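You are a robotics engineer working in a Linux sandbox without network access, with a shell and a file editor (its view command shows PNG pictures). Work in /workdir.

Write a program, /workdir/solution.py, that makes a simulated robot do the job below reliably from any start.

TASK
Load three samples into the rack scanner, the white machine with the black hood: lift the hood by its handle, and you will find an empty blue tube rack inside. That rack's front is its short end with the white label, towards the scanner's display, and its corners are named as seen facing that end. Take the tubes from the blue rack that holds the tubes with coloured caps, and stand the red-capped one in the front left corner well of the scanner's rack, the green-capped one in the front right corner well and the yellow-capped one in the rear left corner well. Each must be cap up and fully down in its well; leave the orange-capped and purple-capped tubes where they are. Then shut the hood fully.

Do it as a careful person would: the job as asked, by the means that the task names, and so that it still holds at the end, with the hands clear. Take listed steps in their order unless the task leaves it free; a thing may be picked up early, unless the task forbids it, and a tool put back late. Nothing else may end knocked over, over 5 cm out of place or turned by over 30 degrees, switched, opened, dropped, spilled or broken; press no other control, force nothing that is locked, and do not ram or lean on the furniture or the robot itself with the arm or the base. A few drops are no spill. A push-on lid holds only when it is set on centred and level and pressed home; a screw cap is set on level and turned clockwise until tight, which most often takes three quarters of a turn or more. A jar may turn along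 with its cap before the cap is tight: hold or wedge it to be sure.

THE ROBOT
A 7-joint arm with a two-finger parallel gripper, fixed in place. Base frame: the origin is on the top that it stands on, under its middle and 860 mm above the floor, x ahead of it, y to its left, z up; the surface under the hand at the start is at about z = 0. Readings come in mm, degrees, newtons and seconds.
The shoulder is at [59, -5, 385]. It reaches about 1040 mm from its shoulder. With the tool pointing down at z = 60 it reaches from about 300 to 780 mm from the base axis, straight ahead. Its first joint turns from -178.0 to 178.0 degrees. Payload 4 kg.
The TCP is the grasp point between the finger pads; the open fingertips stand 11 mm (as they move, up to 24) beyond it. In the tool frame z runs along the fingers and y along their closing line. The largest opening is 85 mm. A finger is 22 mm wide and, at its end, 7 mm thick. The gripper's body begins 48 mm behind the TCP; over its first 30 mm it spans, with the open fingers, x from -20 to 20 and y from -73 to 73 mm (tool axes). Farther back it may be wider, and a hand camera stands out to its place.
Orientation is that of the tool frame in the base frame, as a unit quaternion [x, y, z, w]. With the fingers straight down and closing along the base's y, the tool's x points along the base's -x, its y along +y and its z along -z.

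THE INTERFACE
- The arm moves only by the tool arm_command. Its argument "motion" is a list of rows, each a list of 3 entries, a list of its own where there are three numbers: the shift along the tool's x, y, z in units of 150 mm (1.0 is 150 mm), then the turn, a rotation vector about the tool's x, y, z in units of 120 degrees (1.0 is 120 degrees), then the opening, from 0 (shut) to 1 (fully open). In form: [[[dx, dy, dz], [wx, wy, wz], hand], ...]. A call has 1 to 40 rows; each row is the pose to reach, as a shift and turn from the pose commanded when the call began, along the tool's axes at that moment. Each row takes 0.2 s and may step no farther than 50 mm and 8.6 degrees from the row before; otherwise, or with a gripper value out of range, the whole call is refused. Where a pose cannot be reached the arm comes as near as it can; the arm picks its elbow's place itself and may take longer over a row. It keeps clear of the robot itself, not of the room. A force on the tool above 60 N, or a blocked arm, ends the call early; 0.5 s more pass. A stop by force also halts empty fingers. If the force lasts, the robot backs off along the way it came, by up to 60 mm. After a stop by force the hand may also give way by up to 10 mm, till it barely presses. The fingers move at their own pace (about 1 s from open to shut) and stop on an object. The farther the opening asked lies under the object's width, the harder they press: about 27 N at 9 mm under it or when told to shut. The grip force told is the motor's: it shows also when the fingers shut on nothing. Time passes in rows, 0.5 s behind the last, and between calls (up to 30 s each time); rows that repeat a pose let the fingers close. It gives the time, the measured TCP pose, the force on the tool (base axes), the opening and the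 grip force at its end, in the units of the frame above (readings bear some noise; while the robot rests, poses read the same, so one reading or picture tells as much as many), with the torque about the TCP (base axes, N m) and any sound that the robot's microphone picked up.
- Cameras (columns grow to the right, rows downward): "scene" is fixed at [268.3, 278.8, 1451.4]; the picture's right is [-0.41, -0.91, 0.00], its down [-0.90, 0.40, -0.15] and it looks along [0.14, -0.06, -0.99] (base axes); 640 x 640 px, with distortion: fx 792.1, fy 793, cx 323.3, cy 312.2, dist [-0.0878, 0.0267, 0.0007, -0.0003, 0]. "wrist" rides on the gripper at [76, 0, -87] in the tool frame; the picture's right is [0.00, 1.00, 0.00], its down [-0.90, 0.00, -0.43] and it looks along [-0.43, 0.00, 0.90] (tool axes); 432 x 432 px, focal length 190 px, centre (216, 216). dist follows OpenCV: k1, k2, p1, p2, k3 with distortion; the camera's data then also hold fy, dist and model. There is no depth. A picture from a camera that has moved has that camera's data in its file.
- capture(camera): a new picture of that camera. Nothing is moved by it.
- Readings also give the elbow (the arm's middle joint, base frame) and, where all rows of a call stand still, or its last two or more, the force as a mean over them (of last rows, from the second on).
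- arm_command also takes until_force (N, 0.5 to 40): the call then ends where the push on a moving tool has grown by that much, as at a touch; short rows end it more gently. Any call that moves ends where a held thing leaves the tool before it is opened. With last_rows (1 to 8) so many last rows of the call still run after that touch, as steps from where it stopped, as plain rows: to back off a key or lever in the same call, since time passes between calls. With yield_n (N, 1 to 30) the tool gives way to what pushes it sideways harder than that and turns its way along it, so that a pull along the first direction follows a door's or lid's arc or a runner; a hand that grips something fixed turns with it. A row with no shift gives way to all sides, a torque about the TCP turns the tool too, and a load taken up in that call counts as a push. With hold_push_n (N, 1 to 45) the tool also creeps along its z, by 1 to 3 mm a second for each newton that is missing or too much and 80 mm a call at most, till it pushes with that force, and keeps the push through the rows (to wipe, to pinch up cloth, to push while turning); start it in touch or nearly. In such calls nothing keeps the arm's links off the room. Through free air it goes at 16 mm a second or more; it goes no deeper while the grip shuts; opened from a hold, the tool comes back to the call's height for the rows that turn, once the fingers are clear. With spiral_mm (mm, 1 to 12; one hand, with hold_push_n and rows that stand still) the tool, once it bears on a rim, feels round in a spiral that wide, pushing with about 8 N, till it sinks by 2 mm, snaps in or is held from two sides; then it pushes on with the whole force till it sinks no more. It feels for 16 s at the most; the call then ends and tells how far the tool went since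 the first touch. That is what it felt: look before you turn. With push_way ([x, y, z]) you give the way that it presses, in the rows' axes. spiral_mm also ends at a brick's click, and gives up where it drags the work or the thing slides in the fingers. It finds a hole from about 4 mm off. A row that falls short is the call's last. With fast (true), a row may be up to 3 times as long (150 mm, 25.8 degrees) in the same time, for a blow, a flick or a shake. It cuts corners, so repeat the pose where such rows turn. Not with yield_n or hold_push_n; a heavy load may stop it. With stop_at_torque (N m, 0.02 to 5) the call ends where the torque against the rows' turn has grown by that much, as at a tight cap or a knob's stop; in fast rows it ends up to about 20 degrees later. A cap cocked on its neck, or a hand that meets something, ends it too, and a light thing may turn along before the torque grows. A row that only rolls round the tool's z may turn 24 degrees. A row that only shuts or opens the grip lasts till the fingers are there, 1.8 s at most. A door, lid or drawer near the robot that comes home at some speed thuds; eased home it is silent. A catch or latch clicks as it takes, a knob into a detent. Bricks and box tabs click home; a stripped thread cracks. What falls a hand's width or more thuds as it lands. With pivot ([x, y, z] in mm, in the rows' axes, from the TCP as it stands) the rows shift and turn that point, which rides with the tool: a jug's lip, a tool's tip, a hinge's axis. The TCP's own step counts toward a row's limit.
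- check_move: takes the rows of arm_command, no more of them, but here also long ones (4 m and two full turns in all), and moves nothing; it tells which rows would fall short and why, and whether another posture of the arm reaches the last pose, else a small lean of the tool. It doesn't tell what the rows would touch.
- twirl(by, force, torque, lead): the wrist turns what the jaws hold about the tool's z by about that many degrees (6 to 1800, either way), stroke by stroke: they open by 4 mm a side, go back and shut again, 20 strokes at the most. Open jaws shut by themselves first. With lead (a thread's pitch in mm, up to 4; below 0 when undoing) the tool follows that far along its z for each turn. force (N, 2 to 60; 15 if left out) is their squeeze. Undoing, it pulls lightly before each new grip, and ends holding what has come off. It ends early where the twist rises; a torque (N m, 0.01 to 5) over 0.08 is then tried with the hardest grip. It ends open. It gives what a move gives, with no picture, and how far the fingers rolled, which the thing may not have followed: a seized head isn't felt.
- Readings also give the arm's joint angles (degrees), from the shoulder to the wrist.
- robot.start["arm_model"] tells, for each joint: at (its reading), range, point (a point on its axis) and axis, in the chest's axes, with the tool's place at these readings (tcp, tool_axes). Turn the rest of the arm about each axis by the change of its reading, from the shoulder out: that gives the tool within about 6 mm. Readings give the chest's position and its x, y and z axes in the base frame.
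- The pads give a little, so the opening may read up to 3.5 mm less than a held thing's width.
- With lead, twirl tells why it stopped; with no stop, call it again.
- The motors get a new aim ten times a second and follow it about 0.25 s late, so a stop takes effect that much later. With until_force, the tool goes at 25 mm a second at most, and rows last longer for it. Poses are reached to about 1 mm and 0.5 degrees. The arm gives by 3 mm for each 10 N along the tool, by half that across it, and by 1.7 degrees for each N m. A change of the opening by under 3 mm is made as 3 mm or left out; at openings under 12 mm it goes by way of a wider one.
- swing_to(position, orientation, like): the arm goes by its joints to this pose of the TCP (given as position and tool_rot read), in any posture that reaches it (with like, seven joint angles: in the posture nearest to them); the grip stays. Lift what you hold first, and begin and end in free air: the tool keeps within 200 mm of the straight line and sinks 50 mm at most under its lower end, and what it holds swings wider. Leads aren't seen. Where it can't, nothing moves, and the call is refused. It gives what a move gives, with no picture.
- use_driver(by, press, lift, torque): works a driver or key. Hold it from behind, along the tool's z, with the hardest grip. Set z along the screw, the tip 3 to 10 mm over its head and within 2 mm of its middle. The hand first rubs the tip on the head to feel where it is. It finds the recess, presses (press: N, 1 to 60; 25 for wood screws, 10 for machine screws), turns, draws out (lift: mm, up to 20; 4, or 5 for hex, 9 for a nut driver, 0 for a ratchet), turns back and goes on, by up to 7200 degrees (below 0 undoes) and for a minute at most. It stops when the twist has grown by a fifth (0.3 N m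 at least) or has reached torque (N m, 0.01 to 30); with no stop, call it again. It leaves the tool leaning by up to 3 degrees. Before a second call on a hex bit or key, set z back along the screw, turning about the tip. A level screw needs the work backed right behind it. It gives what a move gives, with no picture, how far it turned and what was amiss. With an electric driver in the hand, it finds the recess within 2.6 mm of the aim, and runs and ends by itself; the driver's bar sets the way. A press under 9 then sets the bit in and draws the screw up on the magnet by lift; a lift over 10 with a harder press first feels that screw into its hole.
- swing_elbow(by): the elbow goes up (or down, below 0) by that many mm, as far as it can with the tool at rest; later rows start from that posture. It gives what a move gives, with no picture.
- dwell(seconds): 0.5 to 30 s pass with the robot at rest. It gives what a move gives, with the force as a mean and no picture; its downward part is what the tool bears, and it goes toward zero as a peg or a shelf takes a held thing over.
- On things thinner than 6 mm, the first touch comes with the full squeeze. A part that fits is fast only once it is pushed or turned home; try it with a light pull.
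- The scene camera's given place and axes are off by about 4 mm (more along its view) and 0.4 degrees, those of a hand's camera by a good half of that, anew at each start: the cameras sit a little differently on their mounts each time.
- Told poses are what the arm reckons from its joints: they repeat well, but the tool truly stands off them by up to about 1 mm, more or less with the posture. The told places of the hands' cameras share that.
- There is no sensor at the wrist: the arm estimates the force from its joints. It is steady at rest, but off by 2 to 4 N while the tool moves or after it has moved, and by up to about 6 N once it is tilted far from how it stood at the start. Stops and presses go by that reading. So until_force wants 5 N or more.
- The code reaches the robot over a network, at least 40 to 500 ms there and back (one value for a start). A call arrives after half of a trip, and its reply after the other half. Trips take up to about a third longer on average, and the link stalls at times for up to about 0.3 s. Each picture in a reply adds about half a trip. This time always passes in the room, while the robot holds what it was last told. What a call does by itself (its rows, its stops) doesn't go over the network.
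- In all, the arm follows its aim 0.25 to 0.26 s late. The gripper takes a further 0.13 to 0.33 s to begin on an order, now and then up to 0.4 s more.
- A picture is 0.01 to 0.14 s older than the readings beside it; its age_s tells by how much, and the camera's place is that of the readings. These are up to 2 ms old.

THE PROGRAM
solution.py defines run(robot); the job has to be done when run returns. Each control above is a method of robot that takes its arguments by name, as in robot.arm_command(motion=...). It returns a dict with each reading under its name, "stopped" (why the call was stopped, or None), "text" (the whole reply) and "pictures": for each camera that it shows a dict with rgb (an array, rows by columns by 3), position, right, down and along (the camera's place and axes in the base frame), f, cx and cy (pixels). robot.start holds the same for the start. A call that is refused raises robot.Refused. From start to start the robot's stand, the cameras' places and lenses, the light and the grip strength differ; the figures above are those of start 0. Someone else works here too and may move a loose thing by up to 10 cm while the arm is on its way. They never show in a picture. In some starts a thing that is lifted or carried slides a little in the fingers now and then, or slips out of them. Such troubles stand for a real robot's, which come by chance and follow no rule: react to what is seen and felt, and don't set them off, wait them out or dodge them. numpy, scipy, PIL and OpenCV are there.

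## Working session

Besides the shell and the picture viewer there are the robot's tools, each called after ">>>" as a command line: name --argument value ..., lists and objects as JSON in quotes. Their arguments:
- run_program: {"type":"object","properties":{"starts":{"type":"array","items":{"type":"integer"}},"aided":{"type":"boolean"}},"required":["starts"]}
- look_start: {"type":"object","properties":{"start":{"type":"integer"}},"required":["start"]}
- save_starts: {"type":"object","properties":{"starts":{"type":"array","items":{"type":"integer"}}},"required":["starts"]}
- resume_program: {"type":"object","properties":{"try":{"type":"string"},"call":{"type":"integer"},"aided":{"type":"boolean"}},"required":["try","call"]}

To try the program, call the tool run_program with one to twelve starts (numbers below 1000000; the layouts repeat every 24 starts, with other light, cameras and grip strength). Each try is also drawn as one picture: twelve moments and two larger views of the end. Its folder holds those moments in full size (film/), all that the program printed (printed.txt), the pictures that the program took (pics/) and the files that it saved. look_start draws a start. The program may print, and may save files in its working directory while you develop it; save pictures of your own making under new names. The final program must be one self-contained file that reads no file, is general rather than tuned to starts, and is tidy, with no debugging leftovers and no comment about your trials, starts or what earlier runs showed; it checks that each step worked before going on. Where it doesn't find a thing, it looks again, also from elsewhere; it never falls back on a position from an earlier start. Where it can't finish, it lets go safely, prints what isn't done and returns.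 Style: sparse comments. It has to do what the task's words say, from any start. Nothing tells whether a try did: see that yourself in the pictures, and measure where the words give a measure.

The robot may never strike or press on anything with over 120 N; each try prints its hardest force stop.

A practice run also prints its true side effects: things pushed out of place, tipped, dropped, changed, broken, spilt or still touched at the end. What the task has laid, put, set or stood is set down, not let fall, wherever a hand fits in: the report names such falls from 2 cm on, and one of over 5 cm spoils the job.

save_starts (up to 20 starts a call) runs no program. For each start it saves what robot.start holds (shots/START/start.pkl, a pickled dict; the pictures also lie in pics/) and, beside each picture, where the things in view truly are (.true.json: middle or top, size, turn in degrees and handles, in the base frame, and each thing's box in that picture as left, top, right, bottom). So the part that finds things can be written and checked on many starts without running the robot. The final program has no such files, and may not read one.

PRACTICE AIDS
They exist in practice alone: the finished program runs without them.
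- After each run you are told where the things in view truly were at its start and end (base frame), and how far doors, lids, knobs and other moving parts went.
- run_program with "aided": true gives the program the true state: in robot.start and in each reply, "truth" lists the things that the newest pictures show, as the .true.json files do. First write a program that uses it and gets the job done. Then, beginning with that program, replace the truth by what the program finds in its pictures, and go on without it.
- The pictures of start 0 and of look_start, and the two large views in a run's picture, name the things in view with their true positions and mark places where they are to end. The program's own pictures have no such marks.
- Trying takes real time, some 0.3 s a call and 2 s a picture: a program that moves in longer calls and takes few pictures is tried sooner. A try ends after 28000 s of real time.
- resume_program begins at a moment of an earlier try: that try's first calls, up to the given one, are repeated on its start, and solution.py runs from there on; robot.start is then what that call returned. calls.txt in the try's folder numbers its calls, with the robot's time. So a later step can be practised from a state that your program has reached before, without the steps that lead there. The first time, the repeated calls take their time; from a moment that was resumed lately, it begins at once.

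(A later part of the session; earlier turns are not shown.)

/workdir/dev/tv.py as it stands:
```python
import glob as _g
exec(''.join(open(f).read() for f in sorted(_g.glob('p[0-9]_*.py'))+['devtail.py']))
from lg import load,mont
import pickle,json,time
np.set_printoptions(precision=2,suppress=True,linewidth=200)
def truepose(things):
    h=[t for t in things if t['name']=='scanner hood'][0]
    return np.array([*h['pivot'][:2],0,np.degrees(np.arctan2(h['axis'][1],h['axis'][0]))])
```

```bash
cd /workdir/dev; cat p2_tubes.py p3_arm.py
```

```text
def cap_colour(view, top, reach=1.9):
    rgb = view.sample(view.rgb, top + reach * lattice((-1, 0, 1), (-1, 0, 1), [0])).mean(0)
    hue, saturation, value = cv2.cvtColor(np.float32([[rgb]]), cv2.COLOR_RGB2HSV)[0, 0]
    name = min(HUES, key=lambda n: abs(wrapped(hue - HUES[n])))
    return name if saturation > palest(name) and value > 8 else None


def palest(colour):
    return 0.18 if colour == "yellow" else 0.28


def tint(view, colour):
    """A picture that is bright on such a cap and near zero on all that is blue, grey or white."""
    r, g, b = np.moveaxis(view.rgb, -1, 0)
    if colour == "green":
        return np.maximum(g - np.maximum(0.68 * r + 0.32 * b, r), 0)
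    return np.maximum(r - np.maximum(g, 0.7 * b) if colour == "red" else np.minimum(r, g) - b, 0)


def caps_in(view, rack):
    """The tops of the caps in a rack, by colour."""
    tops = placed(rack, WELLS + CAP_TOP * UP)
    tops = tops[view.shows(tops)]
    r, g, b = view.sample(blurred(view.rgb, 1.5), tops).T
    vivid = abs(g - 0.68 * r - 0.32 * b) + np.maximum(r - b, 0)
    caps = {cap_colour(view, top): top for top in tops[np.argsort(vivid)]}
    caps.pop(None, None)
    return caps


def cap_is_at(view, colour, top):
    weights, points = view.plan(tint(view, colour), top - UP, 8, 0.5)
    points = points[weights > 0.4 * weights.max()]
    note("cap check", colour, cap_colour(view, top), len(points) and points.mean(0) - top)  #D
    return cap_colour(view, top) == colour and len(points) > 0 and apart(points.mean(0), top) < 3.2


def foot_offset(view, foot, way):
    """How far along `way` the held tube's foot is seen from where it should be, over a blue rack."""
    steps = np.arange(-6, 16, 0.1)
    strip = foot + steps[:, None, None] * way + np.linspace(-2, 2, 5)[:, None] * np.cross(UP, way)
    pale = np.maximum(view.sample(view.rgb, strip) @ (1, 0, -0.3), 0).mean(1)
    fall = -10 * gaussian_filter1d(pale, 8, order=1, mode="nearest")
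    note("foot edge", steps[fall.argmax()], fall.max())  #D
    return steps[fall.argmax()] - 2.4 if fall.max() > 2.5 else 0.0


def cap_spots(view, colour):
    """A picture that peaks on small patches of the colour."""
    hue, saturation, _ = np.moveaxis(cv2.cvtColor(blurred(view.rgb, 0.7), cv2.COLOR_RGB2HSV), -1, 0)
    off = {name: abs(wrapped(hue - HUES[name])) for name in (colour, "orange")}
    alike = (off[colour] < np.minimum(off["orange"], 40)) * np.clip(3 * saturation / palest(colour) - 2, 0, 1)
    disc = cv2.getStructuringElement(cv2.MORPH_ELLIPSE, (17, 17))
    level = np.sqrt(blurred(alike * tint(view, colour), 0.7) + 4) - 2
    broad = cv2.morphologyEx(level, cv2.MORPH_OPEN, disc)
    return blurred(level - broad - 0.2 * cv2.dilate(broad, disc), 2.5)


def body_evidence(view, cap, ways):
    """For each way from the cap, how well a thin strip lies there: first unlike its sides, then warmer."""
    line = cap + np.r_[7:18:2.5, 24:37:2.0][:, None, None] * ways
    aside = np.cross(ways, line - view.camera()[0])
    aside /= np.linalg.norm(aside, axis=-1, keepdims=True) + 1e-9
    left, middle, right = (np.log(view.sample(view.soft, line + d * aside) + 15) for d in (-7, 0, 7))
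    left, right = middle - left, middle - right
    unlike = np.sqrt(np.maximum((left * right).sum(-1), 0))[:5]
    warmer = np.maximum(np.minimum(left @ (1, 0, -1), right @ (1, 0, -1)), 0)[5:] * view.shows(line[5:])
    warm = np.clip((middle[5:] - middle[:5].mean(0)) @ (1, 0, -1), 0, None)
    return np.sqrt(np.minimum(warmer, warm)).mean(0) ** 2 * np.minimum(np.sqrt(unlike / 0.4), 1).mean(0)


def loose_caps(views, colour):
    """The places of small patches of the colour that two or more views agree on, and their strengths."""
    spots, known = [cap_spots(v, colour) for v in views], []
    nearby = lattice(*[np.arange(-2, 2.1, 0.5)] * 3) * [1, 1, 2]

    def answers(points):
        return np.sort([v.sample(s, points) * v.shows(points) for v, s in zip(views, spots)], 0)

    for view, spot in zip(views, spots):
        peaks = np.argwhere((spot == cv2.dilate(spot, np.ones((11, 11)))) & (spot > 0.6))
        for peak in sorted(peaks, key=lambda p: -spot[tuple(p)])[:8]:
            line = view.sight_line(peak[::-1], np.arange(0, 145, 0.5))
            close = line[answers(line)[:-1].sum(0).argmax()] + nearby
            cap = close[answers(close).sum(0).argmax()]
            if all(apart(cap, c) > 6 for c in known) and sum(cap_colour(v, cap, 0.8) == colour for v in views) > 1:
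                known.append(cap)
                yield cap, answers(cap[None])[-2, 0]


def stray_tube(views, colour, known, floor_under, enough=0.125):
    """A tube anywhere in the views: the middle of its cap and the way to its foot, or None."""
    ways = np.array([-UP] + [unit(heading(a) + rise * UP) for a in range(0, 360, 3) for rise in (0, -0.3, 0.3, -0.7, 0.7)])
    found, best = None, enough
    for cap, strength in loose_caps(views, colour):
        height = cap[2] - floor_under(cap)
        off_standing = min(height - (CAP_TOP - RACK_TOP - 2), height - (TUBE - 2), key=abs)
        body = np.sort([body_evidence(v, cap, ways) for v in views], 0)[-3:].mean(0)
        body[1:] *= 1 - 0.4 * abs(ways[1:, 2])
        body[0] += np.interp(off_standing, (-6, -1, 3, 9), (0.06, 0.2, 0.2, 0.06)) * (strength > 2.5)
        body[(ways[:, 2] < 0) & (height < 10)] = 0
        for other, reach in itertools.product(known, (24, 30, 36)):
            body[apart(cap + reach * ways, other) < 7] = 0
        way, score = ways[body.argmax()], strength * (body.max() + min(0.05, 2 * body.max()) * (height < 10))
        note("  candidate", DEV.local(cap), "s", strength, "agree", 2, "body", 100 * body.max(), way)  #D
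        if score > best:
            error = height - 4 if body.argmax() else off_standing
            ray = cap - np.mean([v.camera()[0] for v in views], 0)
            found, best = (cap - ray / ray[2] * (error if abs(error) < 7.5 else 1), way), score
    return found


def bare_bench(view, seeds):
    """A mask of the smooth stretch of the picture on which most of the seeds lie."""
    slope = np.hypot(*np.gradient(blurred(np.sqrt(view.rgb + 10), 1.3), axis=(0, 1))).max(2)
    _, labels = cv2.connectedComponents(cv2.erode(np.uint8(slope < 0.2), np.ones((3, 3))), connectivity=4)
    u, v = view.pixels(seeds[view.shows(seeds)]).astype(int).T
    bench = labels == 1 + np.bincount(labels[v, u], minlength=2)[1:].argmax()
    thin = int(16 * view.focal[0] / view.camera()[0][2]) | 1
    return np.float32(cv2.morphologyEx(cv2.dilate(np.uint8(bench), np.ones((5, 5))), cv2.MORPH_CLOSE, np.ones((thin, thin))))


# ---------------------------------------------------------------- moving

def leaning(way, tilt):
    """Tool axes: the camera on the side `way`, the fingers pointing down and `tilt` degrees towards it."""
    cos, sin, _ = heading(tilt)
    x, z = cos * way + sin * UP, sin * way - cos * UP
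    return np.column_stack([x, np.cross(z, x), z])


def outward(point, roll=0):
    return heading(bearing(point[:3] - SHOULDER) + roll)


def roll_of(position, rotation):
    return wrapped(bearing(rotation[:, 1]) + 90 - bearing(position - SHOULDER))


def raised(position, height):
    return np.r_[position[:2], max(position[2], height)]


def fingertips(opening):
    return TIP - max(opening - 13, 0) ** 2 / 420


def hand_shape(opening):
    """Points that fill the hand and its camera, in the tool's axes."""
    z = np.r_[np.arange(fingertips(opening), -80, -6), np.arange(-80, -300, -20)]
    half_x = np.interp(-z, (0, 14, 22, 48, 72, 80, 160), (11, 13, 18, 20, 20, 38, 46))
    spread = np.minimum(opening / 2 + np.array([7, 9, 15, 33, 52, 60]), 73)
    half_y = np.interp(-z, (-20, -5, 14, 22, 48, 75, 105), np.r_[spread, 45])
    square = lattice(np.linspace(-1, 1, 4), np.linspace(-1, 1, 8), [1])
    body = square * np.column_stack([half_x, half_y, z])[:, None]
    return np.vstack([*body, lattice((55, 80, 105), (-25, 0, 25), (-125, -100, -75))])


class Joints:
    def __init__(self, start):
        model, chest, origin = start["arm_model"], np.array(start["chest axes"]), start["chest position"]
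        self.at, self.range = np.array(model["at"]), np.array(model["range"])
        self.points, self.axes = model["point"] @ chest + origin, model["axis"] @ chest
        self.tcp, self.tool = model["tcp"] @ chest + origin, (model["tool_axes"] @ chest).T

    def forward(self, angles):
        rot, shift, points, ways = np.eye(3), np.zeros(3), [], []
        turns = Rot.from_rotvec(self.axes * np.radians(angles - self.at)[:, None]).as_matrix()
        for point, axis, own in zip(self.points, self.axes, turns):
            points.append(rot @ point + shift)
            ways.append(rot @ axis)
            rot, shift = rot @ own, shift + rot @ (point - own @ point)
        return rot @ self.tcp + shift, rot @ self.tool, np.array(points), np.array(ways)

    def solve(self, position, rotation):
        """The joint angles with the elbow straight up and the wrist not flipped, or None."""
        angles = np.array([bearing(position - WRIST * rotation[:, 2] - SHOULDER), 40, 0, 80, 0, 60, roll_of(position, rotation)])
        free = [0, 1, 3, 4, 5, 6]
        for _ in range(30):
            tcp, tool, points, ways = self.forward(angles)
            error = np.r_[(position - tcp) / 300, Rot.from_matrix(rotation @ tool.T).as_rotvec()]
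            if np.linalg.norm(error) < 1e-3:
                if abs(wrapped(angles[4])) > 90:
                    angles[4:] = angles[4] + 180, -angles[5], angles[6] + 180
                return wrapped(angles) if self.slack(wrapped(angles)).min() > 2 else None
            jacobian = np.vstack([np.cross(ways, tcp - points).T / 300, ways.T])[:, free]
            step = np.degrees(np.linalg.solve(jacobian.T @ jacobian + 1e-3 * np.eye(6), jacobian.T @ error))
            angles[free] += step * min(1, 20 / abs(step).max())
            angles[3] = max(angles[3], 1)
        return None

    def slack(self, angles):
        return np.minimum(angles - self.range[:, 0], self.range[:, 1] - angles)

    def strain(self, position, rotation):
        """A cost that grows as the joints near their limits and as the wrist straightens."""
        angles = self.solve(position, rotation)
        return np.inf if angles is None else (np.maximum(25 - np.r_[self.slack(angles), abs(angles[5])], 0) ** 2).sum() / 10


class Arm:
    """Moves to poses in the base frame and keeps track of the commanded one, which rows start from."""

    def __init__(self, robot):
        self.robot, self.joints = robot, Joints(robot.start)
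        self.mount, self.holding = np.zeros(6), False
        self.read(robot.start)
        self.aim, self.opening = (self.position, self.rotation), np.clip(self.gap, 0, 85)

    def read(self, reply):
        self.position = np.array(reply["position"], float)
        self.rotation = Rot.from_quat(reply["tool_rot"]).as_matrix()
        self.gap, self.flipped = reply["finger_gap"], abs(reply["joint angles"][4]) > 90

    def look(self):
        return View(self.robot.capture(camera="wrist")["pictures"]["wrist"], self.mount)

    def line(self, start, end, step):
        """Poses straight from one to the other."""
        by = Rot.from_matrix(start[1].T @ end[1]).as_rotvec()
        count = int(max(np.linalg.norm(end[0] - start[0]) / step, np.degrees(np.linalg.norm(by)) / 8)) + 1
        return [(start[0] + s * (end[0] - start[0]), start[1] @ Rot.from_rotvec(s * by).as_matrix())
                for s in np.linspace(0, 1, count + 1)[1:]]

    def arc(self, start, end):
        """Poses on the way that the joints take from one to the other."""
        first, last = self.joints.solve(*start), self.joints.solve(*end)
        if first is None or last is None:
            return self.line(start, end, 25)
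        steps = np.linspace(first, last, int(abs(last - first).sum() / 8) + 2)[1:-1]
        stops = [start] + [self.joints.forward(angles)[:2] for angles in steps] + [end]
        return [pose for a, b in zip(stops, stops[1:]) for pose in self.line(a, b, 35)]

    def by_joints(self, start, end):
        """Made by rows, a long roll swings the elbow out and a way through the straight wrist may flip it."""
        first, last = self.joints.solve(*start), self.joints.solve(*end)
        return abs(roll_of(*end) - roll_of(*start)) > 35 or (first is not None and last is not None and first[5] * last[5] < 0)

    def way_through(self, stops):
        return [pose for a, b in zip([self.aim] + stops, stops)
                for pose in (self.arc(a, b) if self.by_joints(a, b) else self.line(a, b, 25))]

    def settle(self, reply, aim):
        """Takes in a move's reply; tells whether it ended at a touch."""
        self.read(reply)
        stopped = reply["stopped"] or next((key for key in reply if key.startswith("out of reach")), "")
        touched = "as much as was asked" in stopped
        if touched:
            way = unit(aim[0] - self.aim[0])
            self.aim = aim[0] + way * (way @ (self.position - aim[0])), aim[1]
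        else:
            self.aim = (self.position, self.rotation) if stopped else aim
        if self.holding and (self.gap < 3 or "left the tool" in stopped):
            self.holding = False
            raise Slipped("it slipped out of the fingers")
        if stopped and not touched:
            raise Failed(stopped)
        return touched

    def follow(self, poses, **limits):
        for first in range(0, len(poses), 40):
            (p0, r0), part = self.aim, poses[first:first + 40]
            rows = [[((p - p0) @ r0 / 150).tolist(), (Rot.from_matrix(r0.T @ r).as_rotvec(degrees=True) / 120).tolist(),
                     float(self.opening / 85)] for p, r in part]
            if self.settle(self.robot.arm_command(motion=rows, **limits), part[-1]):
                return True
        return False

    def go(self, position, rotation=None, step=35):
        end = position, self.aim[1] if rotation is None else rotation
        self.follow(self.line(self.aim, end, step) + [end] * 2)

    def through(self, stops, step=35):
        for stop in stops:
            if self.by_joints(self.aim, stop):
                self.swing(*stop)
            else:
                self.go(*stop, step)

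    def rise(self, by, step=35):
        self.go(self.aim[0] + by * UP, step=step)

    def feel(self, position, step=3, force=6):
        """Goes straight to the position unless it touches something first, and tells whether it did."""
        end = position, self.aim[1]
        return self.follow(self.line(self.aim, end, step) + [end], until_force=force)

    def swing(self, position, rotation):
        """Goes by the joints into the plain elbow-up posture, which also fixes the commanded pose anew."""
        like = self.joints.solve(position, rotation)
        if like is not None:
            with contextlib.suppress(self.robot.Refused):
                reply = self.robot.swing_to(position=position.tolist(), like=like.tolist(),
                                            orientation=Rot.from_matrix(rotation).as_quat().tolist())
                self.settle(reply, (position, rotation))
                return
        self.follow(self.arc(self.aim, (position, rotation)))

    def open(self, opening):
        self.opening, self.holding = opening, False
        self.follow([self.aim])

    def grip(self, widest=11):
        self.open(0)
        self.holding = 5 < self.gap < widest
        return self.holding
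```

```bash
cd /workdir/dev; sed -n 1,420p p4_job.py
```

```text
# ---------------------------------------------------------------- the job

class Job:
    def __init__(self, robot):
        self.robot, self.arm = robot, Arm(robot)
        self.home = self.arm.position
        self.scenes, self.wall, self.tried = [], [], []
        self.scanner = self.nest = self.source = self.bare = None
        self.caps = {}  # tops of the tubes that stand in racks
        self.astray = {}  # where tubes that are in neither hand nor rack were last
        self.loaded, self.shut = set(), True

    @property
    def side(self):
        """The sign of the scanner's x on its side away from the robot."""
        return np.sign(axes(self.scanner)[:, 0] @ outward(self.scanner))

    @property
    def way(self):
        """The way the hand leans over the scanner's rack, which keeps its body off the hood."""
        return axes(self.scanner) @ (heading(-25) * [self.side, 1, 1])

    # -- keeping clear

    def boxes(self):
        """Known obstacles as (pose, middle, half size)."""
        if self.scanner is None:
            return []
        hood = ((0, 100, 100), (60, 100, 31)) if self.shut else ((0, -40, 172), (60, 45, 100))
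        racks = [(rack, (0, 0, 0), (43, 64, RACK_TOP)) for rack in (self.nest, self.source) if rack is not None]
        tubes = [(np.r_[top, 0], (0, 0, -20), (4.5, 4.5, 20)) for top in self.caps.values()]
        return [(self.scanner, *hood), (self.scanner, (0, 90, 0), (75, 110, DECK_TOP))] + racks + tubes + self.wall

    def floor_under(self, point):
        return max([0] + [pose[2] + half[2] for pose, middle, half in self.boxes()
                          if middle[2] == 0 and (abs(within(pose, point) - middle) < half)[:2].all()])

    def crowding(self, position, rotation, opening, margin):
        """By how much the hand comes nearer than the margin to a known obstacle."""
        points = hand_shape(opening) @ rotation.T + position
        return sum(max(margin - (abs(within(pose, points) - middle) - half).max(1).min(), 0)
                   for pose, middle, half in self.boxes())

    def scan_bench(self):
        self.scene()
        seeds = self.nest[:3] * FLAT + np.array([r * heading(a) for r in (150, 200, 250) for a in range(0, 360, 5)])
        seeds = seeds[apart(seeds, SHOULDER) < apart(self.nest, SHOULDER)]
        self.bare = np.max([bare_bench(view, seeds) for view in self.scenes[:3] + self.scenes[3:][-3:]], 0)

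    def clutter(self, points):
        """How far the bench under the points is covered by things, from 0 to 1."""
        return 1 - self.scenes[0].sample(self.bare, points * FLAT)

    def mind_wall(self, rack):
        """Takes all that is behind the last bare bench near the rack for an obstacle."""
        near = within(self.scanner, rack[:3]) + lattice(range(-200, 201, 20), range(-400, -80, 10), [0])
        self.scan_bench()
        bare = near[self.clutter(placed(self.scanner, near)) < 0.5]
        back = bare[:, 1].min(initial=near[-1, 1]) - 15
        note("wall", back)  #D
        self.wall = [(self.scanner, (0, back - 500, 500), (2000, 500, 500))]

    def travel(self, position, rotation, step=35):
        """Goes straight, over the top or round by the scanner's front, whichever is shortest and clear."""
        if self.arm.flipped:
            self.arm.go(raised(self.arm.aim[0], OVER_HOOD))
            self.arm.swing(*self.arm.aim)
        here, now = self.arm.aim
        goal, lowest = (position, rotation), min(here[2], position[2], CRUISE) - 15
        routes = [[goal]] + [[(raised(here, z), now), (raised(position, z), rotation), goal] for z in (220, OVER_HOOD)]
        if self.scanner is not None:
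            aside = placed(self.scanner, (-self.side * 170, 190, 220))
            routes.append([(aside, now), (aside, rotation), goal])
        routes = [stops for stops in routes if all(self.arm.joints.solve(*s) is not None for s in stops[:-1])]
        self.arm.through(min(routes, key=lambda stops: sum(
            1 + max(lowest - p[2], 0) + 5 * self.crowding(p, r, self.arm.opening, 10)
            for p, r in self.arm.way_through(stops))), step)

    def choose(self, options, margin):
        """Of (cost, position, rotation, opening) the best that is clear and in reach from above."""
        best, least = None, np.inf
        for cost, position, rotation, opening in sorted(options, key=lambda option: option[0]):
            if cost < least and not self.crowding(position, rotation, opening, -4):
                first = cost  #D
                cost += 0.2 * abs(roll_of(position, rotation) - roll_of(*self.arm.aim))
                cost += 30 * self.crowding(position, rotation, opening, margin)
                cost += max(self.arm.joints.strain(p, rotation) for p in (position, raised(position, CRUISE)))
                if cost < least:
                    best, least = (position, rotation, opening), cost
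                    own = first  #D
        if best is None:
            raise Failed("the hand has no clear way there")
        note("chose", DEV.local(best[0]), "roll", roll_of(*best[:2]), "cost", own, least, "crowd", self.crowding(*best, margin), best[2], "tilt", np.degrees(np.arcsin(best[1][2, 0])))  #D
        return best

    # -- looking

    def scene(self):
        self.scenes.append(View(self.robot.capture(camera="scene")["pictures"]["scene"]))
        return self.scenes[-1]

    def survey(self):
        """Views of the bench: those at hand first, then new ones with the arm at other places."""
        yield from list(self.scenes[:1])
        for swing in (None, 0, 20, -20):
            if swing is not None:
                position = SHOULDER + 300 * outward(self.home, swing) - 50 * UP
                self.travel(position, leaning(outward(position, 3 * swing), 10))
            yield self.scene()
            yield self.arm.look()

    def sightings(self, model, avoid=()):
        for view in self.survey():
            pose = locate(view, model, view.sight_line(view.centre, 0.0), 650, avoid=avoid)
            note("sighting", model.__name__, view.on_hand, pose if pose is None else DEV.pose(pose))  #D
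            if pose is not None:
                yield pose * [1, 1, 0, 1]

    def view_of(self, spot, distance, rolls=ROLLS):
        rotations = [leaning(outward(spot, roll), LEAN) for roll in rolls]
        places = [(raised(spot - r @ (ahead, 0, distance), 110), r, ahead) for r in rotations for ahead in (60, 120)]
        position, rotation, _ = self.choose([(ahead, p, r, self.arm.opening) for p, r, ahead in places], 20)
        self.travel(raised(position, CRUISE), rotation)
        self.arm.swing(raised(position, CRUISE), rotation)
        self.arm.go(position)
        return self.arm.look()

    def rolled_views(self, rolls):
        position, rotation = self.arm.aim
        views = []
        for roll in rolls:
            pose = position, rotation @ turn(UP, roll)
            if self.arm.joints.strain(*pose) < 100:
                self.arm.through([pose])
                views.append(self.arm.look())
        return views

    def above_handle(self, scanner):
        aim = placed(scanner, (0, 170, 110))
        rotation = leaning(outward(aim), LEAN)
        return aim - 140 * rotation[:, 2], rotation

    def find_scanner(self):
        for rough in self.sightings(Scanner):
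            self.arm.swing(*self.above_handle(rough))
            views = [self.arm.look()] + self.rolled_views((90, -90))
            for view in views:
                pose = locate(view, Scanner, rough[:3], 120)
                if pose is not None and apart(pose, rough) < 40:
                    self.scanner = fit(views, Scanner, pose * [1, 1, 0, 1], 0.1)[0]
                    note("scanner", DEV.pose(self.scanner))  #D
                    return
        raise Failed("the scanner was not found")

    def view_nest(self):
        self.travel(placed(self.scanner, NEST) + 78 * UP - 60 * self.way, leaning(self.way, LEAN))
        return self.arm.look()

    def sees_nest(self, view):
        """Takes the pose of the scanner's rack from the view, and the scanner's if it has been moved."""
        expected, yaw = placed(self.scanner, NEST), self.scanner[3]
        for half, turns in ((12, [-2, 0, 2]), (130, range(-45, 46, 3))):
            pose = locate(view, Rack, expected, half, yaw + np.array(turns))
            if pose is not None:
                self.nest = fit([view], Rack, np.r_[pose[:2], NEST[2], pose[3]], 0.1)[0]
                note("sees nest", DEV.pose(pose), DEV.pose(self.nest))  #D
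                if apart(self.nest, expected) > 6 or abs(self.nest[3] - yaw) > 2:
                    self.scanner = np.r_[placed(self.nest, -NEST), self.nest[3]]
                return True
        return False

    def find_nest(self):
        """Finds the scanner's rack and, from several sides of it, how the hand's camera truly sits."""
        aim = placed(self.scanner, NEST + (0, 30, RACK_TOP))
        rotation = leaning(outward(aim), LEAN)
        self.travel(aim - 110 * rotation[:, 2], rotation)
        views = [self.arm.look()] + self.rolled_views((-90 * self.side, 90 * self.side))
        self.travel(placed(self.scanner, (-self.side * 100, 170, 190)), leaning(self.way, LEAN))
        views += [self.arm.look(), self.view_nest()]
        if not any(self.sees_nest(view) for view in views[::-1]):
            raise Failed("no rack was found in the scanner")
        self.nest = fit(views, Rack, self.nest, 0.1, np.array([2, 2, 3, 0.2, 0.2, 0.2]))[0]
        note("nest", DEV.pose(self.nest), "mount", self.arm.mount)  #D

    def find_source(self):
        """Takes a close look at the rack with the coloured caps, wherever it stands by now."""
        avoid = [self.nest]
        for guess in itertools.chain([] if self.source is None else [self.source], self.sightings(Rack, avoid)):
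            if not self.wall:
                self.mind_wall(guess)
            close = True
            for _ in range(5):
                view = self.view_of(guess[:3] + RACK_TOP * UP, 100 if close else 220)
                pose = locate(view, Rack, guess[:3] * FLAT, 150, avoid=avoid)
                note("source", close, pose if pose is None else DEV.pose(pose))  #D
                if pose is None and not close:
                    break
                if pose is not None and close and apart(pose, guess) < 35:
                    caps = caps_in(view, pose)
                    note({c: within(pose, t)[:2] for c, t in caps.items()})  #D
                    if caps:
                        if self.source is None:
                            self.scan_bench()
                        self.source = pose
                        self.caps = {**caps, **{c: self.well_top(c) for c in self.loaded}}
                        return caps
                    avoid.append(pose)
                    break
                guess, close = (guess, False) if pose is None else (pose, True)
        raise Failed("the rack with the coloured caps was not found")

    def views_round(self, spot, distance, rolls):
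        views = [self.view_of(spot, distance, rolls)]
        position, rotation = self.arm.aim
        for shift in ((0, 55, 0), (-50, 0, 0), (0, -55, 0), (50, 0, 0)):
            pose = position + rotation @ shift * FLAT, rotation
            if len(views) < 4 and not self.crowding(*pose, self.arm.opening, 15) and self.arm.joints.strain(*pose) < 100:
                self.travel(*pose)
                views.append(self.arm.look())
        return views

    def find_stray(self, colour):
        """Searches where the tube was last, from two sides, then ever farther from there."""
        last = self.astray[colour]
        spots = [self.nest[:3], self.source[:3], *(SHOULDER + 330 * outward(self.nest, a) for a in (-55, -15, 25)),
                 *(SHOULDER + 520 * outward(self.nest, a) for a in (-22, 0, 22)),
                 *placed(self.scanner, [(0, 270, 0), (-self.side * 60, -110, 0), (self.side * 120, 100, 0)])]
        for count, spot in enumerate([last, last] + sorted(spots, key=lambda s: apart(s, last))):
            rolls = [r for r in ROLLS if count != 1 or abs(wrapped(r - roll_of(*self.arm.aim))) > 75]
            with contextlib.suppress(Failed):
                views = self.views_round(np.r_[spot[:2], self.floor_under(spot)], 150, rolls)
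                tube = stray_tube(views, colour, self.caps.values(), self.floor_under)
                if tube:
                    views = self.views_round(tube[0] + 15 * tube[1], 90, ROLLS)
                    tube = stray_tube(views, colour, self.caps.values(), self.floor_under, 0.07)
                note("stray", tube and (DEV.local(tube[0]), tube[1]), DEV.tube(colour))  #D
                if tube:
                    self.astray[colour] = tube[0]
                    return tube
        return None

    def well_top(self, colour):
        return placed(self.nest, ORDER[colour]) + CAP_TOP * UP

    def check_nest(self):
        view = self.view_nest()
        self.sees_nest(view)
        before, self.loaded = self.loaded, {c for c in ORDER if cap_is_at(view, c, self.well_top(c))}
        for colour in before - self.loaded:
            self.astray[colour] = self.caps.pop(colour)
        self.caps.update({c: self.well_top(c) for c in self.loaded})

    # -- the hood

    def at_handle(self, angle, back=0):
        hinge_axis = axes(self.scanner)[:, 0]
        rotation = turn(hinge_axis, 0.1 * angle - 10) @ leaning(self.side * hinge_axis, 20)
        bar = placed(self.scanner, HINGE + turn((1, 0, 0), angle) @ (HANDLE - HINGE))
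        return bar - (14 + back) * rotation[:, 2], rotation

    def move_hood(self, angles):
        """Leads the hood by its handle through the angles; tells whether it came all the way."""
        arm = self.arm
        arm.opening = 20
        self.travel(*self.at_handle(angles[0], 70))
        arm.swing(*arm.aim)
        arm.go(*self.at_handle(angles[0], 28))
        arrived = False
        if not arm.feel(self.at_handle(angles[0])[0], 4, 8) and arm.grip():
            arc = [self.at_handle(a) for a in angles]
            try:
                arm.follow(arc)
                arrived = np.linalg.norm(arm.position - arc[-1][0]) < 4
            except Failed:
                if arm.holding:
                    arm.follow(arc[int(np.argmin([np.linalg.norm(p - arm.position) for p, _ in arc]))::-1])
        arm.open(20)
        arm.go(arm.aim[0] - 70 * arm.aim[1][:, 2])
        return arrived

    def check_hood(self):
        """Looks from above whether the hood is shut."""
        self.shut = False
        self.travel(*self.above_handle(self.scanner))
        for roll in (0, -45):
            for view in self.rolled_views([roll]):
                pose = locate(view, Scanner, self.scanner[:3], 130)
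                note("hood", pose if pose is None else DEV.pose(pose))  #D
                if pose is not None:
                    self.shut = True
                    return

    def open_hood(self):
        for _ in range(4):
            self.find_scanner()
            if self.move_hood(np.r_[0:HOOD_OPEN:3, [HOOD_OPEN - 1] * 2]):
                self.shut = False
            else:
                self.check_hood()
            if not self.shut:
                return
        raise Failed("the hood did not open")

    def shut_hood(self):
        for _ in range(3):
            self.move_hood(np.r_[HOOD_OPEN:3:-3, 2.5, 1.5, 0.7, 0, 0, 0])
            self.check_hood()
            if self.shut:
                return
        raise Failed("the hood did not shut")

    # -- the tubes

    def come_down(self, position, rotation, opening, above):
        self.arm.opening = opening
        self.travel(raised(position + above * UP, min(self.arm.aim[0][2], CRUISE)), rotation)
        self.arm.go(position + above * UP)

    def lift(self, colour, height=CRUISE, widest=11):
        """Grips and draws the tube up; gives the hand's pose at the grip."""
        arm = self.arm
        opening = arm.opening
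        self.astray[colour] = arm.position
        if not arm.grip(widest):
            arm.open(opening)
            raise Failed("the fingers did not get hold of it")
        gripped = arm.position, arm.rotation
        clear = arm.aim[0] + 28 * UP, arm.aim[1]
        arm.follow(arm.line(arm.aim, clear, 7) + arm.line(clear, (raised(clear[0] + 10 * UP, height), clear[1]), 25))
        return gripped

    def take_standing(self, colour, top):
        """Gives the tube's foot in the tool's axes."""
        self.caps.pop(colour, None)
        rotations = [leaning(outward(top, roll), LEAN) for roll in range(-140, 141, 10)]
        options = [(20 * abs(shift), top - 8 * UP - 18 * r[:, 2] + shift * r[:, 0] * FLAT, r, 16)
                   for r in rotations for shift in (0, 7, -7)]
        position, rotation, opening = self.choose(options, 4)
        self.come_down(position, rotation, opening, 36)
        if not cap_is_at(self.arm.look(), colour, top):
            raise Failed("its cap was no longer there")
        if self.arm.feel(position, 4, 8):
            raise Failed("the hand met something on its way down")
        position, rotation = self.lift(colour)
        return (top - TUBE * UP - position) @ rotation * [1, 0, 1]

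    def touch_down(self, position, width):
        """Feels for the surface that the fingertips should meet, and leaves them room to close to the width."""
        self.arm.feel(position + 6 * UP, 4, 7)
        if self.arm.position[2] < position[2] + 8:
            self.arm.feel(position - 6 * UP, 1)
        surface = self.arm.position[2] - position[2]
        note("touch down", surface)  #D
        if surface > 4.5:
            raise Failed("the hand met something on its way down")
        self.arm.rise(0.8 + fingertips(width) - fingertips(self.arm.opening))
        return surface

    def free_spot(self):
        """A bare place on the bench, towards the front where no cords run."""
        room = lattice(*[range(-80, 81, 10)] * 2, [0])
        room, front = room[apart(room, UP) < 85], placed(self.scanner, (-self.side * 300, 180, 0))
        spots = [SHOULDER * FLAT + r * outward(self.nest, a) for r in range(380, 441, 15) for a in range(-45, 46, 3)]
        return min(spots, key=lambda s: self.clutter(s + room).sum() + 0.1 * apart(s, front))

    def lying_grasps(self, middle, way, level):
        """Options for a lying tube: across it, askew or by its ends. Every other try reckons with a wall beside it."""
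        tried = [(p, r) for p, r in self.tried if apart(p, middle) < 25]
        beside = lattice(range(10, 50, 5), range(-20, 21, 10), [0])
        wall = max(self.scanner[3] + np.arange(0, 360, 90), key=lambda a: self.clutter(placed(np.r_[middle, a], beside)).sum())
        skews = 0, 20, -20, 90, wrapped(wall - bearing(way), 180), wrapped(wall + 90 - bearing(way), 180)
        for grasp in itertools.product(skews, (0, 180), (0, 4, -4, 8, -8, SLANT, -SLANT), (0, 4, -4, 10, -10)):
            skew, flip, tilt, shift = grasp
            if abs(tilt) > 10 and abs(skew) > 35:
                continue
            rotation = leaning(heading(bearing(-way) + skew + flip), tilt)
            opening = np.interp(abs(skew), (0, 45, 90), (18, 46, 54))
            position = middle - rotation @ (shift, 0, fingertips(opening))
            points = hand_shape(opening) @ rotation.T + position
            heights = points[:, 2] - points[:, 2].min()
            position[2] += middle[2] - points[:, 2].min()
            cost = min(2 * abs(skew), 80) + flip / 3 + 3 * abs(tilt) + 3 * abs(shift)
            if level and grasp == (0, 0, -SLANT, -4):
                cost = -50
            cost += 120 * sum(apart(p, position) < 3 and abs(r[:, 1] @ rotation[:, 1]) > 0.98 for p, r in tried)
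            if middle[2] < 15:
                cost += self.clutter(points) @ np.interp(heights, (20, 40, 70), (0.5, 0.1, 0))
                beyond = ((points[heights < 55] - middle) @ heading(wall)).max() - 21 * abs(way @ heading(wall))
                cost += 50 * max(beyond - 1.5, 0) * (len(tried) % 2)
            yield cost, position, rotation, opening

    def take_lying(self, colour, cap, way):
        """Gives the tube's foot in the tool's axes if the hand can turn it upright, else lays it out better."""
        level = abs(cap[2] - self.floor_under(cap) - 4) < 1 and abs(way[2]) < 0.4
        position, rotation, opening = self.choose(self.lying_grasps(cap + 19 * way * [1, 1, not level], way, level), 3)
        way = unit(way * FLAT)
        skew = np.degrees(np.arcsin(min(abs(way @ rotation[:, 1]), 1)))
        self.tried.append((position, rotation))
        self.come_down(position, rotation, opening, max(25, LOW_CRUISE - position[2]))
        surface = self.touch_down(position - 4 * UP, TUBE if skew > 75 else 0)
        if 35 < skew < 75:
            self.turn_lying()
            return None
        position, rotation = self.lift(colour, LOW_CRUISE, TUBE + 4)
        self.tried = []
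        foot = cap + (TUBE - 2) * way + np.clip(surface / 2, -0.5, 0.5) * UP
        if level and rotation[2, 0] < -0.3 and (foot - position) @ way > 31:
            return (foot - position) @ rotation * [1, 0, 1]
        self.lay_out(colour, way if self.arm.gap > 15 else rotation[:, 0] * np.sign(rotation[:, 0] @ way))
        return None

    def turn_lying(self):
        """Nudges the tube into line with the fingers."""
        opening = self.arm.opening
        self.arm.open(10)
        if self.arm.gap < 14:
            self.tried.pop()
        self.arm.open(opening)
```

```bash
cd /workdir/dev; sed -n 420,560p p4_job.py; cat drops.py; cat verdict.py; cat groups.py
```

```text
        self.arm.open(opening)
        self.arm.go(raised(self.arm.aim[0], CRUISE))

    def lay_out(self, colour, way):
        """Lays the held tube, which points along `way`, on a free spot with its cap outward."""
        spot = self.free_spot()
        rotation = turn(UP, bearing(-outward(spot)) - bearing(way)) @ self.arm.aim[1]
        roll = roll_of(spot, rotation)
        self.put_down(colour, spot, turn(UP, np.clip(roll, -110, 110) - roll) @ rotation)

    def put_down(self, colour, spot, rotation):
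        self.travel(raised(spot, self.arm.aim[0][2]), rotation, 22)
        self.arm.go(raised(spot, 65), step=20)
        self.arm.feel(spot, 2)
        self.astray[colour] = self.arm.position
        self.arm.open(self.arm.gap + 14)
        self.arm.go(raised(self.arm.aim[0] + 30 * UP, CRUISE))

    def insert(self, colour, foot, lean):
        """Feels for the well by light touches, each where it most likely is, and lets go only inside it."""
        arm, rotation = self.arm, leaning(self.way, lean)
        beside = placed(self.nest, (-self.side * 120, 0, 0))
        self.travel(raised(beside, min(arm.aim[0][2], CRUISE)), leaning(self.way, LEAN), 22)
        self.sees_nest(arm.look())
        if lean != LEAN:
            arm.swing(raised(beside + 30 * self.way, CRUISE), leaning(self.way, 50))
        self.travel(self.nest[:3] + (RACK_TOP + 13) * UP - rotation @ foot, rotation, 22)
        mouth = placed(self.nest, ORDER[colour]) + RACK_TOP * UP - rotation @ foot
        if lean == LEAN:
            seen = foot_offset(arm.look(), arm.position + arm.rotation @ foot, self.way)
            mouth -= (seen - np.clip(seen / 2, -0.6, 0.6)) * self.way
        note("insert", colour, "foot", foot, DEV.tube(colour))  #D
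        below_fingers = (rotation @ ((-11, 0, TIP) - foot))[2]
        depth, height = min(WELL_DEPTH + 2, below_fingers - 1), 10
        ticks = np.arange(-3.6, 3.7, 0.2)
        offsets = lattice(ticks, ticks, [0]).reshape(len(ticks), -1, 3)
        likely = (1 + (offsets @ self.way / 1.4) ** 2 + (offsets @ rotation[:, 1]) ** 2) ** -2
        for _ in range(30):
            aim = mouth + offsets.reshape(-1, 3)[blurred(likely, 2.5).argmax()]
            arm.go(aim + height * UP, step=22)
            arm.feel(aim - depth * UP, 2)
            sunk = mouth[2] - arm.position[2]
            note("  poke", (aim - mouth) @ np.c_[self.way, rotation[:, 1]], (arm.position - mouth) @ np.c_[self.way, rotation[:, 1]], "sunk", sunk, "of", depth)  #D
            if sunk > 5:
                if sunk < depth - 4:
                    arm.feel(aim - depth * UP, 2, 8)
                self.astray[colour] = arm.position
                arm.open(16)
                arm.rise(40)
                return
            likely *= 1 - 0.9 * np.exp(-(apart(offsets, arm.position - mouth) / 0.7) ** 4)
            height = 2.5 - sunk
            arm.follow([(aim + height * UP, rotation)])
        raise Failed("it did not go into its well")

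    def fetch(self, colour):
        """One step towards having the tube in its well; tells whether there is hope of another."""
        if colour not in self.astray:
            caps = self.find_source()
            if colour not in caps:
                self.astray[colour] = self.source[:3]
                return True
            self.insert(colour, self.take_standing(colour, caps[colour]), LEAN)
        else:
            tube = self.find_stray(colour)
            if tube is None:
                return False
            cap, way = tube
            if way[2] > -0.9:
                self.scan_bench()
                foot = self.take_lying(colour, cap, way)
                if foot is None:
                    return True
                self.insert(colour, foot, 90 - SLANT)
            elif np.linalg.norm(cap + 2 * UP - self.well_top(colour)) > 4:
                self.insert(colour, self.take_standing(colour, cap + 2 * UP), LEAN)
        self.check_nest()
        return True

    def free_hand(self, colour):
        """Gets the hand up and empty after a mishap."""
        self.arm.go(raised(self.arm.aim[0] + 20 * UP, CRUISE), step=20)
        if self.arm.holding:
            self.scan_bench()
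            spot = self.free_spot()
            self.put_down(colour, spot, leaning(outward(spot), 0))

    def load(self, colour):
        mishap = False
        for _ in range(20):
            try:
                if mishap:
                    self.free_hand(colour)
                mishap = False
                if colour in self.loaded or not self.fetch(colour):
                    return
            except Failed as trouble:
                print(f"{colour} tube: {trouble}")
                note("TROUBLE", trouble, DEV.local(self.arm.position))  #D
                mishap = self.arm.holding or not mishap
                if isinstance(trouble, Slipped):
                    self.astray[colour] = self.arm.position
                    self.arm.opening = 20
        self.free_hand(colour)

    def work(self):
        self.open_hood()
        self.find_nest()
        for colour in 2 * list(ORDER):
            self.load(colour)
        if len(self.loaded) == len(ORDER):
            self.shut_hood()


def run(robot):
    job = Job(robot)
    try:
        job.work()
    except (Failed, robot.Refused) as trouble:
        print(f"Stopped: {trouble}")
    for colour in ORDER:
        if colour not in job.loaded:
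            print(f"Not done: the {colour}-capped tube is not in its well.")
    if not job.shut:
        print("Not done: the hood is not shut.")

def hooks(robot):
    rng = np.random.default_rng(int(abs(robot.start["position"][0]) * 10 + robot.start["pictures"]["scene"]["f"] * 10) + SEED)
    pending = {c: rng.choice(KINDS) for c in DROP}
    insert = Job.insert
    import builtins
    globals()["print"] = lambda *a, **k: builtins.print(*a, **k) if "file" in k or "tube:" not in a[0] else None

    def dropping(self, colour, foot, lean):
        if colour not in pending:
            return insert(self, colour, foot, lean)
        kind, arm, R = pending.pop(colour), self.arm, leaning(self.way, LEAN)
        goal = raised(placed(self.nest, (-self.side * 120, 0, 0)), CRUISE), R
        drift = 0 * UP
        if kind == "source":
            arm.rise(-rng.uniform(0, 70))
            drift = rng.uniform(0, 3) * heading(rng.uniform(0, 360))
        elif kind == "carry":
            arc = arm.arc(arm.aim, goal)
            drift = rng.uniform(0, 8) * unit(goal[0] - arm.aim[0])
            p, r = arc[rng.integers(len(arc))]
            arm.swing(p - 2 * drift, r)
        elif kind == "sponge":
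            arm.go(placed(self.scanner, (-310, -70, 150)))
            drift = 3 * heading(rng.uniform(0, 360))
        elif kind == "reader":
            arm.swing(placed(self.scanner, (-190, 80, 160)), R)
            drift = 3 * heading(rng.uniform(0, 360))
        else:
            self.travel(*goal)
            a = self.nest[:3] + (RACK_TOP + 13) * UP - R @ foot
            b = placed(self.nest, ORDER[colour]) + (RACK_TOP + 10) * UP - R @ foot
            s = rng.uniform(0.2, 1)
            drift = rng.uniform(0, 12) * unit(a - goal[0] if kind == "edge" else b - a)
            arm.go((goal[0] + s * (a - goal[0]) if kind == "edge" else a + s * (b - a)) - (2 if kind == "edge" else 5) * drift)
        arm.opening, arm.holding = 20, False
        arm.follow([(arm.aim[0] + k * drift, arm.aim[1]) for k in range(1, 6)])
        note("DROP", colour, kind, DEV.local(arm.position))
        raise Slipped("dropped on purpose")
    Job.insert = dropping
from tv import *
import sys,glob,re
np.set_printoptions(precision=0,suppress=True)
for r in sys.argv[1:]:
  for d in sorted(glob.glob('/workdir/runs/'+r+'*')):
    L=pickle.load(open(d+'/log.pkl','rb')); st=pickle.load(open(d+'/state.pkl','rb')); T={}; F={}
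    for _,x in L:
        for t in x.get('truth',[]):
            T[t['name']]=t; F.setdefault(t['name'],t)
    s=''
    for c,w in zip(ORDER,('a1','h1','a12')):
        t=T.get(c+' capped tube'); e=within(st['S'],t['centre'])-NEST-ORDER[c]-21*UP
        s+=f" {c[0]}:{np.linalg.norm(e[:2]):.1f}/{e[2]:.0f}/{t['tilt']}"
    for c in('orange',): s+=f" {c[0]}:{np.linalg.norm(np.subtract(T[c+' capped tube']['centre'],F[c+' capped tube']['centre'])):.0f}"
    o=open(d+'/out.txt').read()
    print(d[14:],s,'pokes',o.count('poke'),'trouble',re.findall(r'TROUBLE (.*)',o))
from tv import *
import sys,os,re,io
from multiprocessing import Pool
def groups(run):
    d='/workdir/runs/'+run
    L=dict(pickle.load(open(d+'/log.pkl','rb'))); st=pickle.load(open(d+'/state.pkl','rb'))
    out=[];cur=None
    for line in open(d+'/out.txt'):
        m=re.search(r'\.pic (\d+) wrist',line)
        if ' chose ' in line or ' stray ' in line or 'candidate' in line or 'TROUBLE' in line:
            if cur and len(cur)>1: out.append(cur)
            cur=[] if re.search(r'chose.*cost (60|120) ',line) else None
        elif 'source' in line or 'cap check' in line or 'sees nest' in line: cur=None
        elif m and cur is not None: cur.append(m.group(1))
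    res=[]
    for g in out:
        tubes={}
        for t in g:
            for th in L[t].get('truth',[]):
                if th['name'].endswith('capped tube'): tubes[th['name'].split()[0]]=th
        res.append((run,g,[L[t]['pictures']['wrist'] for t in g],tubes,st))
    return res
def job_for(st):
    j=Job.__new__(Job); j.scanner,j.nest,j.source,j.caps,j.wall,j.shut=st['scanner'],st['nest'],st['source'],{},[],False
    return j
def test(a):
    run,g,pics,tubes,st=a
    DEV.S=st['S']; views=[View(p,st['mount']) for p in pics]; j=job_for(st); lines=[]
    home={}
    for c,t in tubes.items():
        p=np.array(t['centre'])
        if t['tilt']<10 and (p[2]<25 and apart(p,st['source'])<62 or c in ORDER and np.linalg.norm(p+23*UP-j.well_top(c))<4): home[c]=p+23*UP
    for c in ORDER:
        if c not in tubes: home[c+'?']=j.well_top(c)
    j.caps=home
    for c in ORDER:
        DEV.out=io.StringIO()
        if c in home or c not in tubes:
            r=stray_tube(views,c,home.values(),j.floor_under)
            if r is not None and min(apart(r[0],h) for h in [*home.values(),*placed(st['source'],[(31.5,49.5,0),(-31.5,49.5,0),(-4.5,49.5,0)])])<12: continue
        r=stray_tube(views,c,home.values(),j.floor_under)
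        t=tubes.get(c) if c not in home else None
        if t is not None and sum(v.shows(np.array([t['centre']]))[0] for v in views)<2 and r is None: continue
        if t is None:
            kind='ok0' if r is None else 'FALSE'; info='' if r is None else f'{DEV.local(r[0])} {r[1]}'
        elif r is None: kind,info='MISS',f"{DEV.local(t['centre'])} tilt {t['tilt']}"
        else:
            e=r[0]+21*r[1]-t['centre']; da=wrapped(bearing(r[1])-t['yaw']-90,180) if t['tilt']>20 else 0
            kind='ok' if np.linalg.norm(e)<5 else 'BAD'; info=f"{DEV.local(t['centre'])} tilt {t['tilt']} err {np.round(e,1)} da {da:.0f}"
        d=t and min(np.linalg.norm(v.camera()[0]-t['centre']) for v in views)
        lines.append((kind,f"{run} {g[0]}x{len(g)} {c} {kind} d{d or 0:.0f} {info}",DEV.out.getvalue()))
    return lines
if __name__=='__main__':
    show=sys.argv[1].split(','); G=[g for r in sys.argv[2:] for d in sorted(_g.glob('/workdir/runs/'+r+'*')) for g in groups(os.path.basename(d))] if 0 else None
    import glob
    G=[g for r in sys.argv[2:] for d in sorted(glob.glob('/workdir/runs/'+r+'*')) for g in groups(os.path.basename(d))]
    with Pool() as p: R=[l for ls in p.map(test,G) for l in ls]
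    for k,l,det in R:
        if k in show:
            print(l)
            if 'v' in show: print(det,end='')
    from collections import Counter; print(Counter(k for k,_,_ in R))
```

```bash
cd /workdir/dev; python groups.py BAD,v 023 2>&1 | tail -40; cat devtail.py
```

```text
023_start24 13x4 red BAD d221 [-395.3  -43.1   44. ] tilt 0 err [ 15.1 -14.6  20.5] da 0
   0.0   candidate [-394.6  -43.    65.5] s 6.61 agree 2 body 45.06 [ 0.71 -0.71  0.  ]
   0.0   candidate [-398.5  -86.3   45.5] s 1.86 agree 2 body 13.38 [ 0.95 -0.31  0.  ]
023_start24 17x4 red BAD d198 [-395.3  -43.1   44. ] tilt 0 err [-17.9 -10.4  19.5] da 0
   0.0   candidate [-394.8  -43.2   64.5] s 6.74 agree 2 body 26.93 [-0.87 -0.5   0.  ]
023_start25 13x4 red BAD d226 [-375.  -36.   19.] tilt 0 err [ -9.5 -18.7  20.5] da 0
   0.0   candidate [-374.7  -35.7   40.5] s 9.06 agree 2 body 24.54 [-0.45 -0.89  0.  ]
023_start34 13x4 red BAD d235 [-273.  124.    4.] tilt 89 err [ 227.2 -116.5   37. ] da -37
   0.0   candidate [-402.2  -86.2   42. ] s 1.72 agree 2 body 7.61 [0.78 0.63 0.  ]
023_start34 80x4 green BAD d201 [-391.  -38.   44.] tilt 0 err [19.4 -5.3 21. ] da 0
   0.0   candidate [-390.6  -36.7   66. ] s 7.04 agree 2 body 47.98 [ 0.97 -0.26  0.  ]
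Counter({'ok0': 130, 'ok': 52, 'BAD': 5, 'MISS': 3, 'FALSE': 2})


# ---- dev only
import pickle, traceback, time
np.set_printoptions(precision=1, suppress=True, linewidth=250, legacy="1.25") if np.__version__ >= "2" else np.set_printoptions(precision=1, suppress=True, linewidth=250)


class DEV:
    S, truth, log, clock, out = None, [], [], 0, None

    @staticmethod
    def local(p):
        return np.round(p if DEV.S is None else within(DEV.S, p), 1)

    @staticmethod
    def pose(p):
        return DEV.local(p[:3]), round(float(wrapped(p[3] - (0 if DEV.S is None else DEV.S[3]))), 1)

    @staticmethod
    def tube(c):
        t = [t for t in DEV.truth if t["name"] == c + " capped tube"]
        return ("true", DEV.local(t[0]["centre"]), t[0]["yaw"], t[0]["tilt"]) if t else ""


def note(*a):
    print("%6.1f" % DEV.clock, *[round(float(x), 2) if isinstance(x, (float, np.floating)) else x for x in a], file=DEV.out, flush=True)


class Spy:
    def __init__(self, robot):
        self.robot, self.start, self.Refused, self.n = robot, robot.start, robot.Refused, 0

    def __getattr__(self, name):
        def call(**kw):
            try:
                r = getattr(self.robot, name)(**kw)
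            except self.Refused as e:
                note("REFUSED", name, e)
                raise
            self.n += 1
            DEV.clock = r.get("clock", DEV.clock)
            if name == "capture":
                DEV.truth = r.get("truth", [])
                DEV.log.append(("%d" % len(DEV.log), r))
                note("    .pic", len(DEV.log) - 1, kw["camera"])
            elif name == "check_move":
                if "every row" not in r["text"]:
                    note("    .check", r["text"][:200])
            else:
                note("    .%s" % name[:3], self.n, len(kw.get("motion", "")), DEV.local(r["position"]), "F", r["contact_force"], "g", r["finger_gap"], [round(v) for v in r["joint angles"]], (r["stopped"] or "")[:150].replace("the force on the tool changed by as much as was asked; the commanded pose now lies on the row's line, as far along as the tool got", "TOUCH"), r.get("heard", ""))
            return r
        return call


plain_run = run


def run(robot):
    DEV.out = open("out.txt", "w")
    hood = [t for t in robot.start.get("truth", []) if t["name"] == "scanner hood"]
    if hood:
        DEV.S = np.array([*hood[0]["pivot"][:2], 0, bearing(hood[0]["axis"])])
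    find = Job.find_scanner

    def found(self):
        find(self)
        DEV.job = self
        if DEV.S is None:
            DEV.S = self.scanner.copy()
    Job.find_scanner = found
    hooks(robot)
    try:
        plain_run(Spy(robot))
    except Exception:
        note(traceback.format_exc())
        raise
    finally:
        job = getattr(DEV, "job", None)
        state = job and dict(S=DEV.S, mount=job.arm.mount, scanner=job.scanner, nest=job.nest, source=job.source)
        pickle.dump(DEV.log, open("log.pkl", "wb"))
        pickle.dump(state, open("state.pkl", "wb"))


def hooks(robot):
    pass
```

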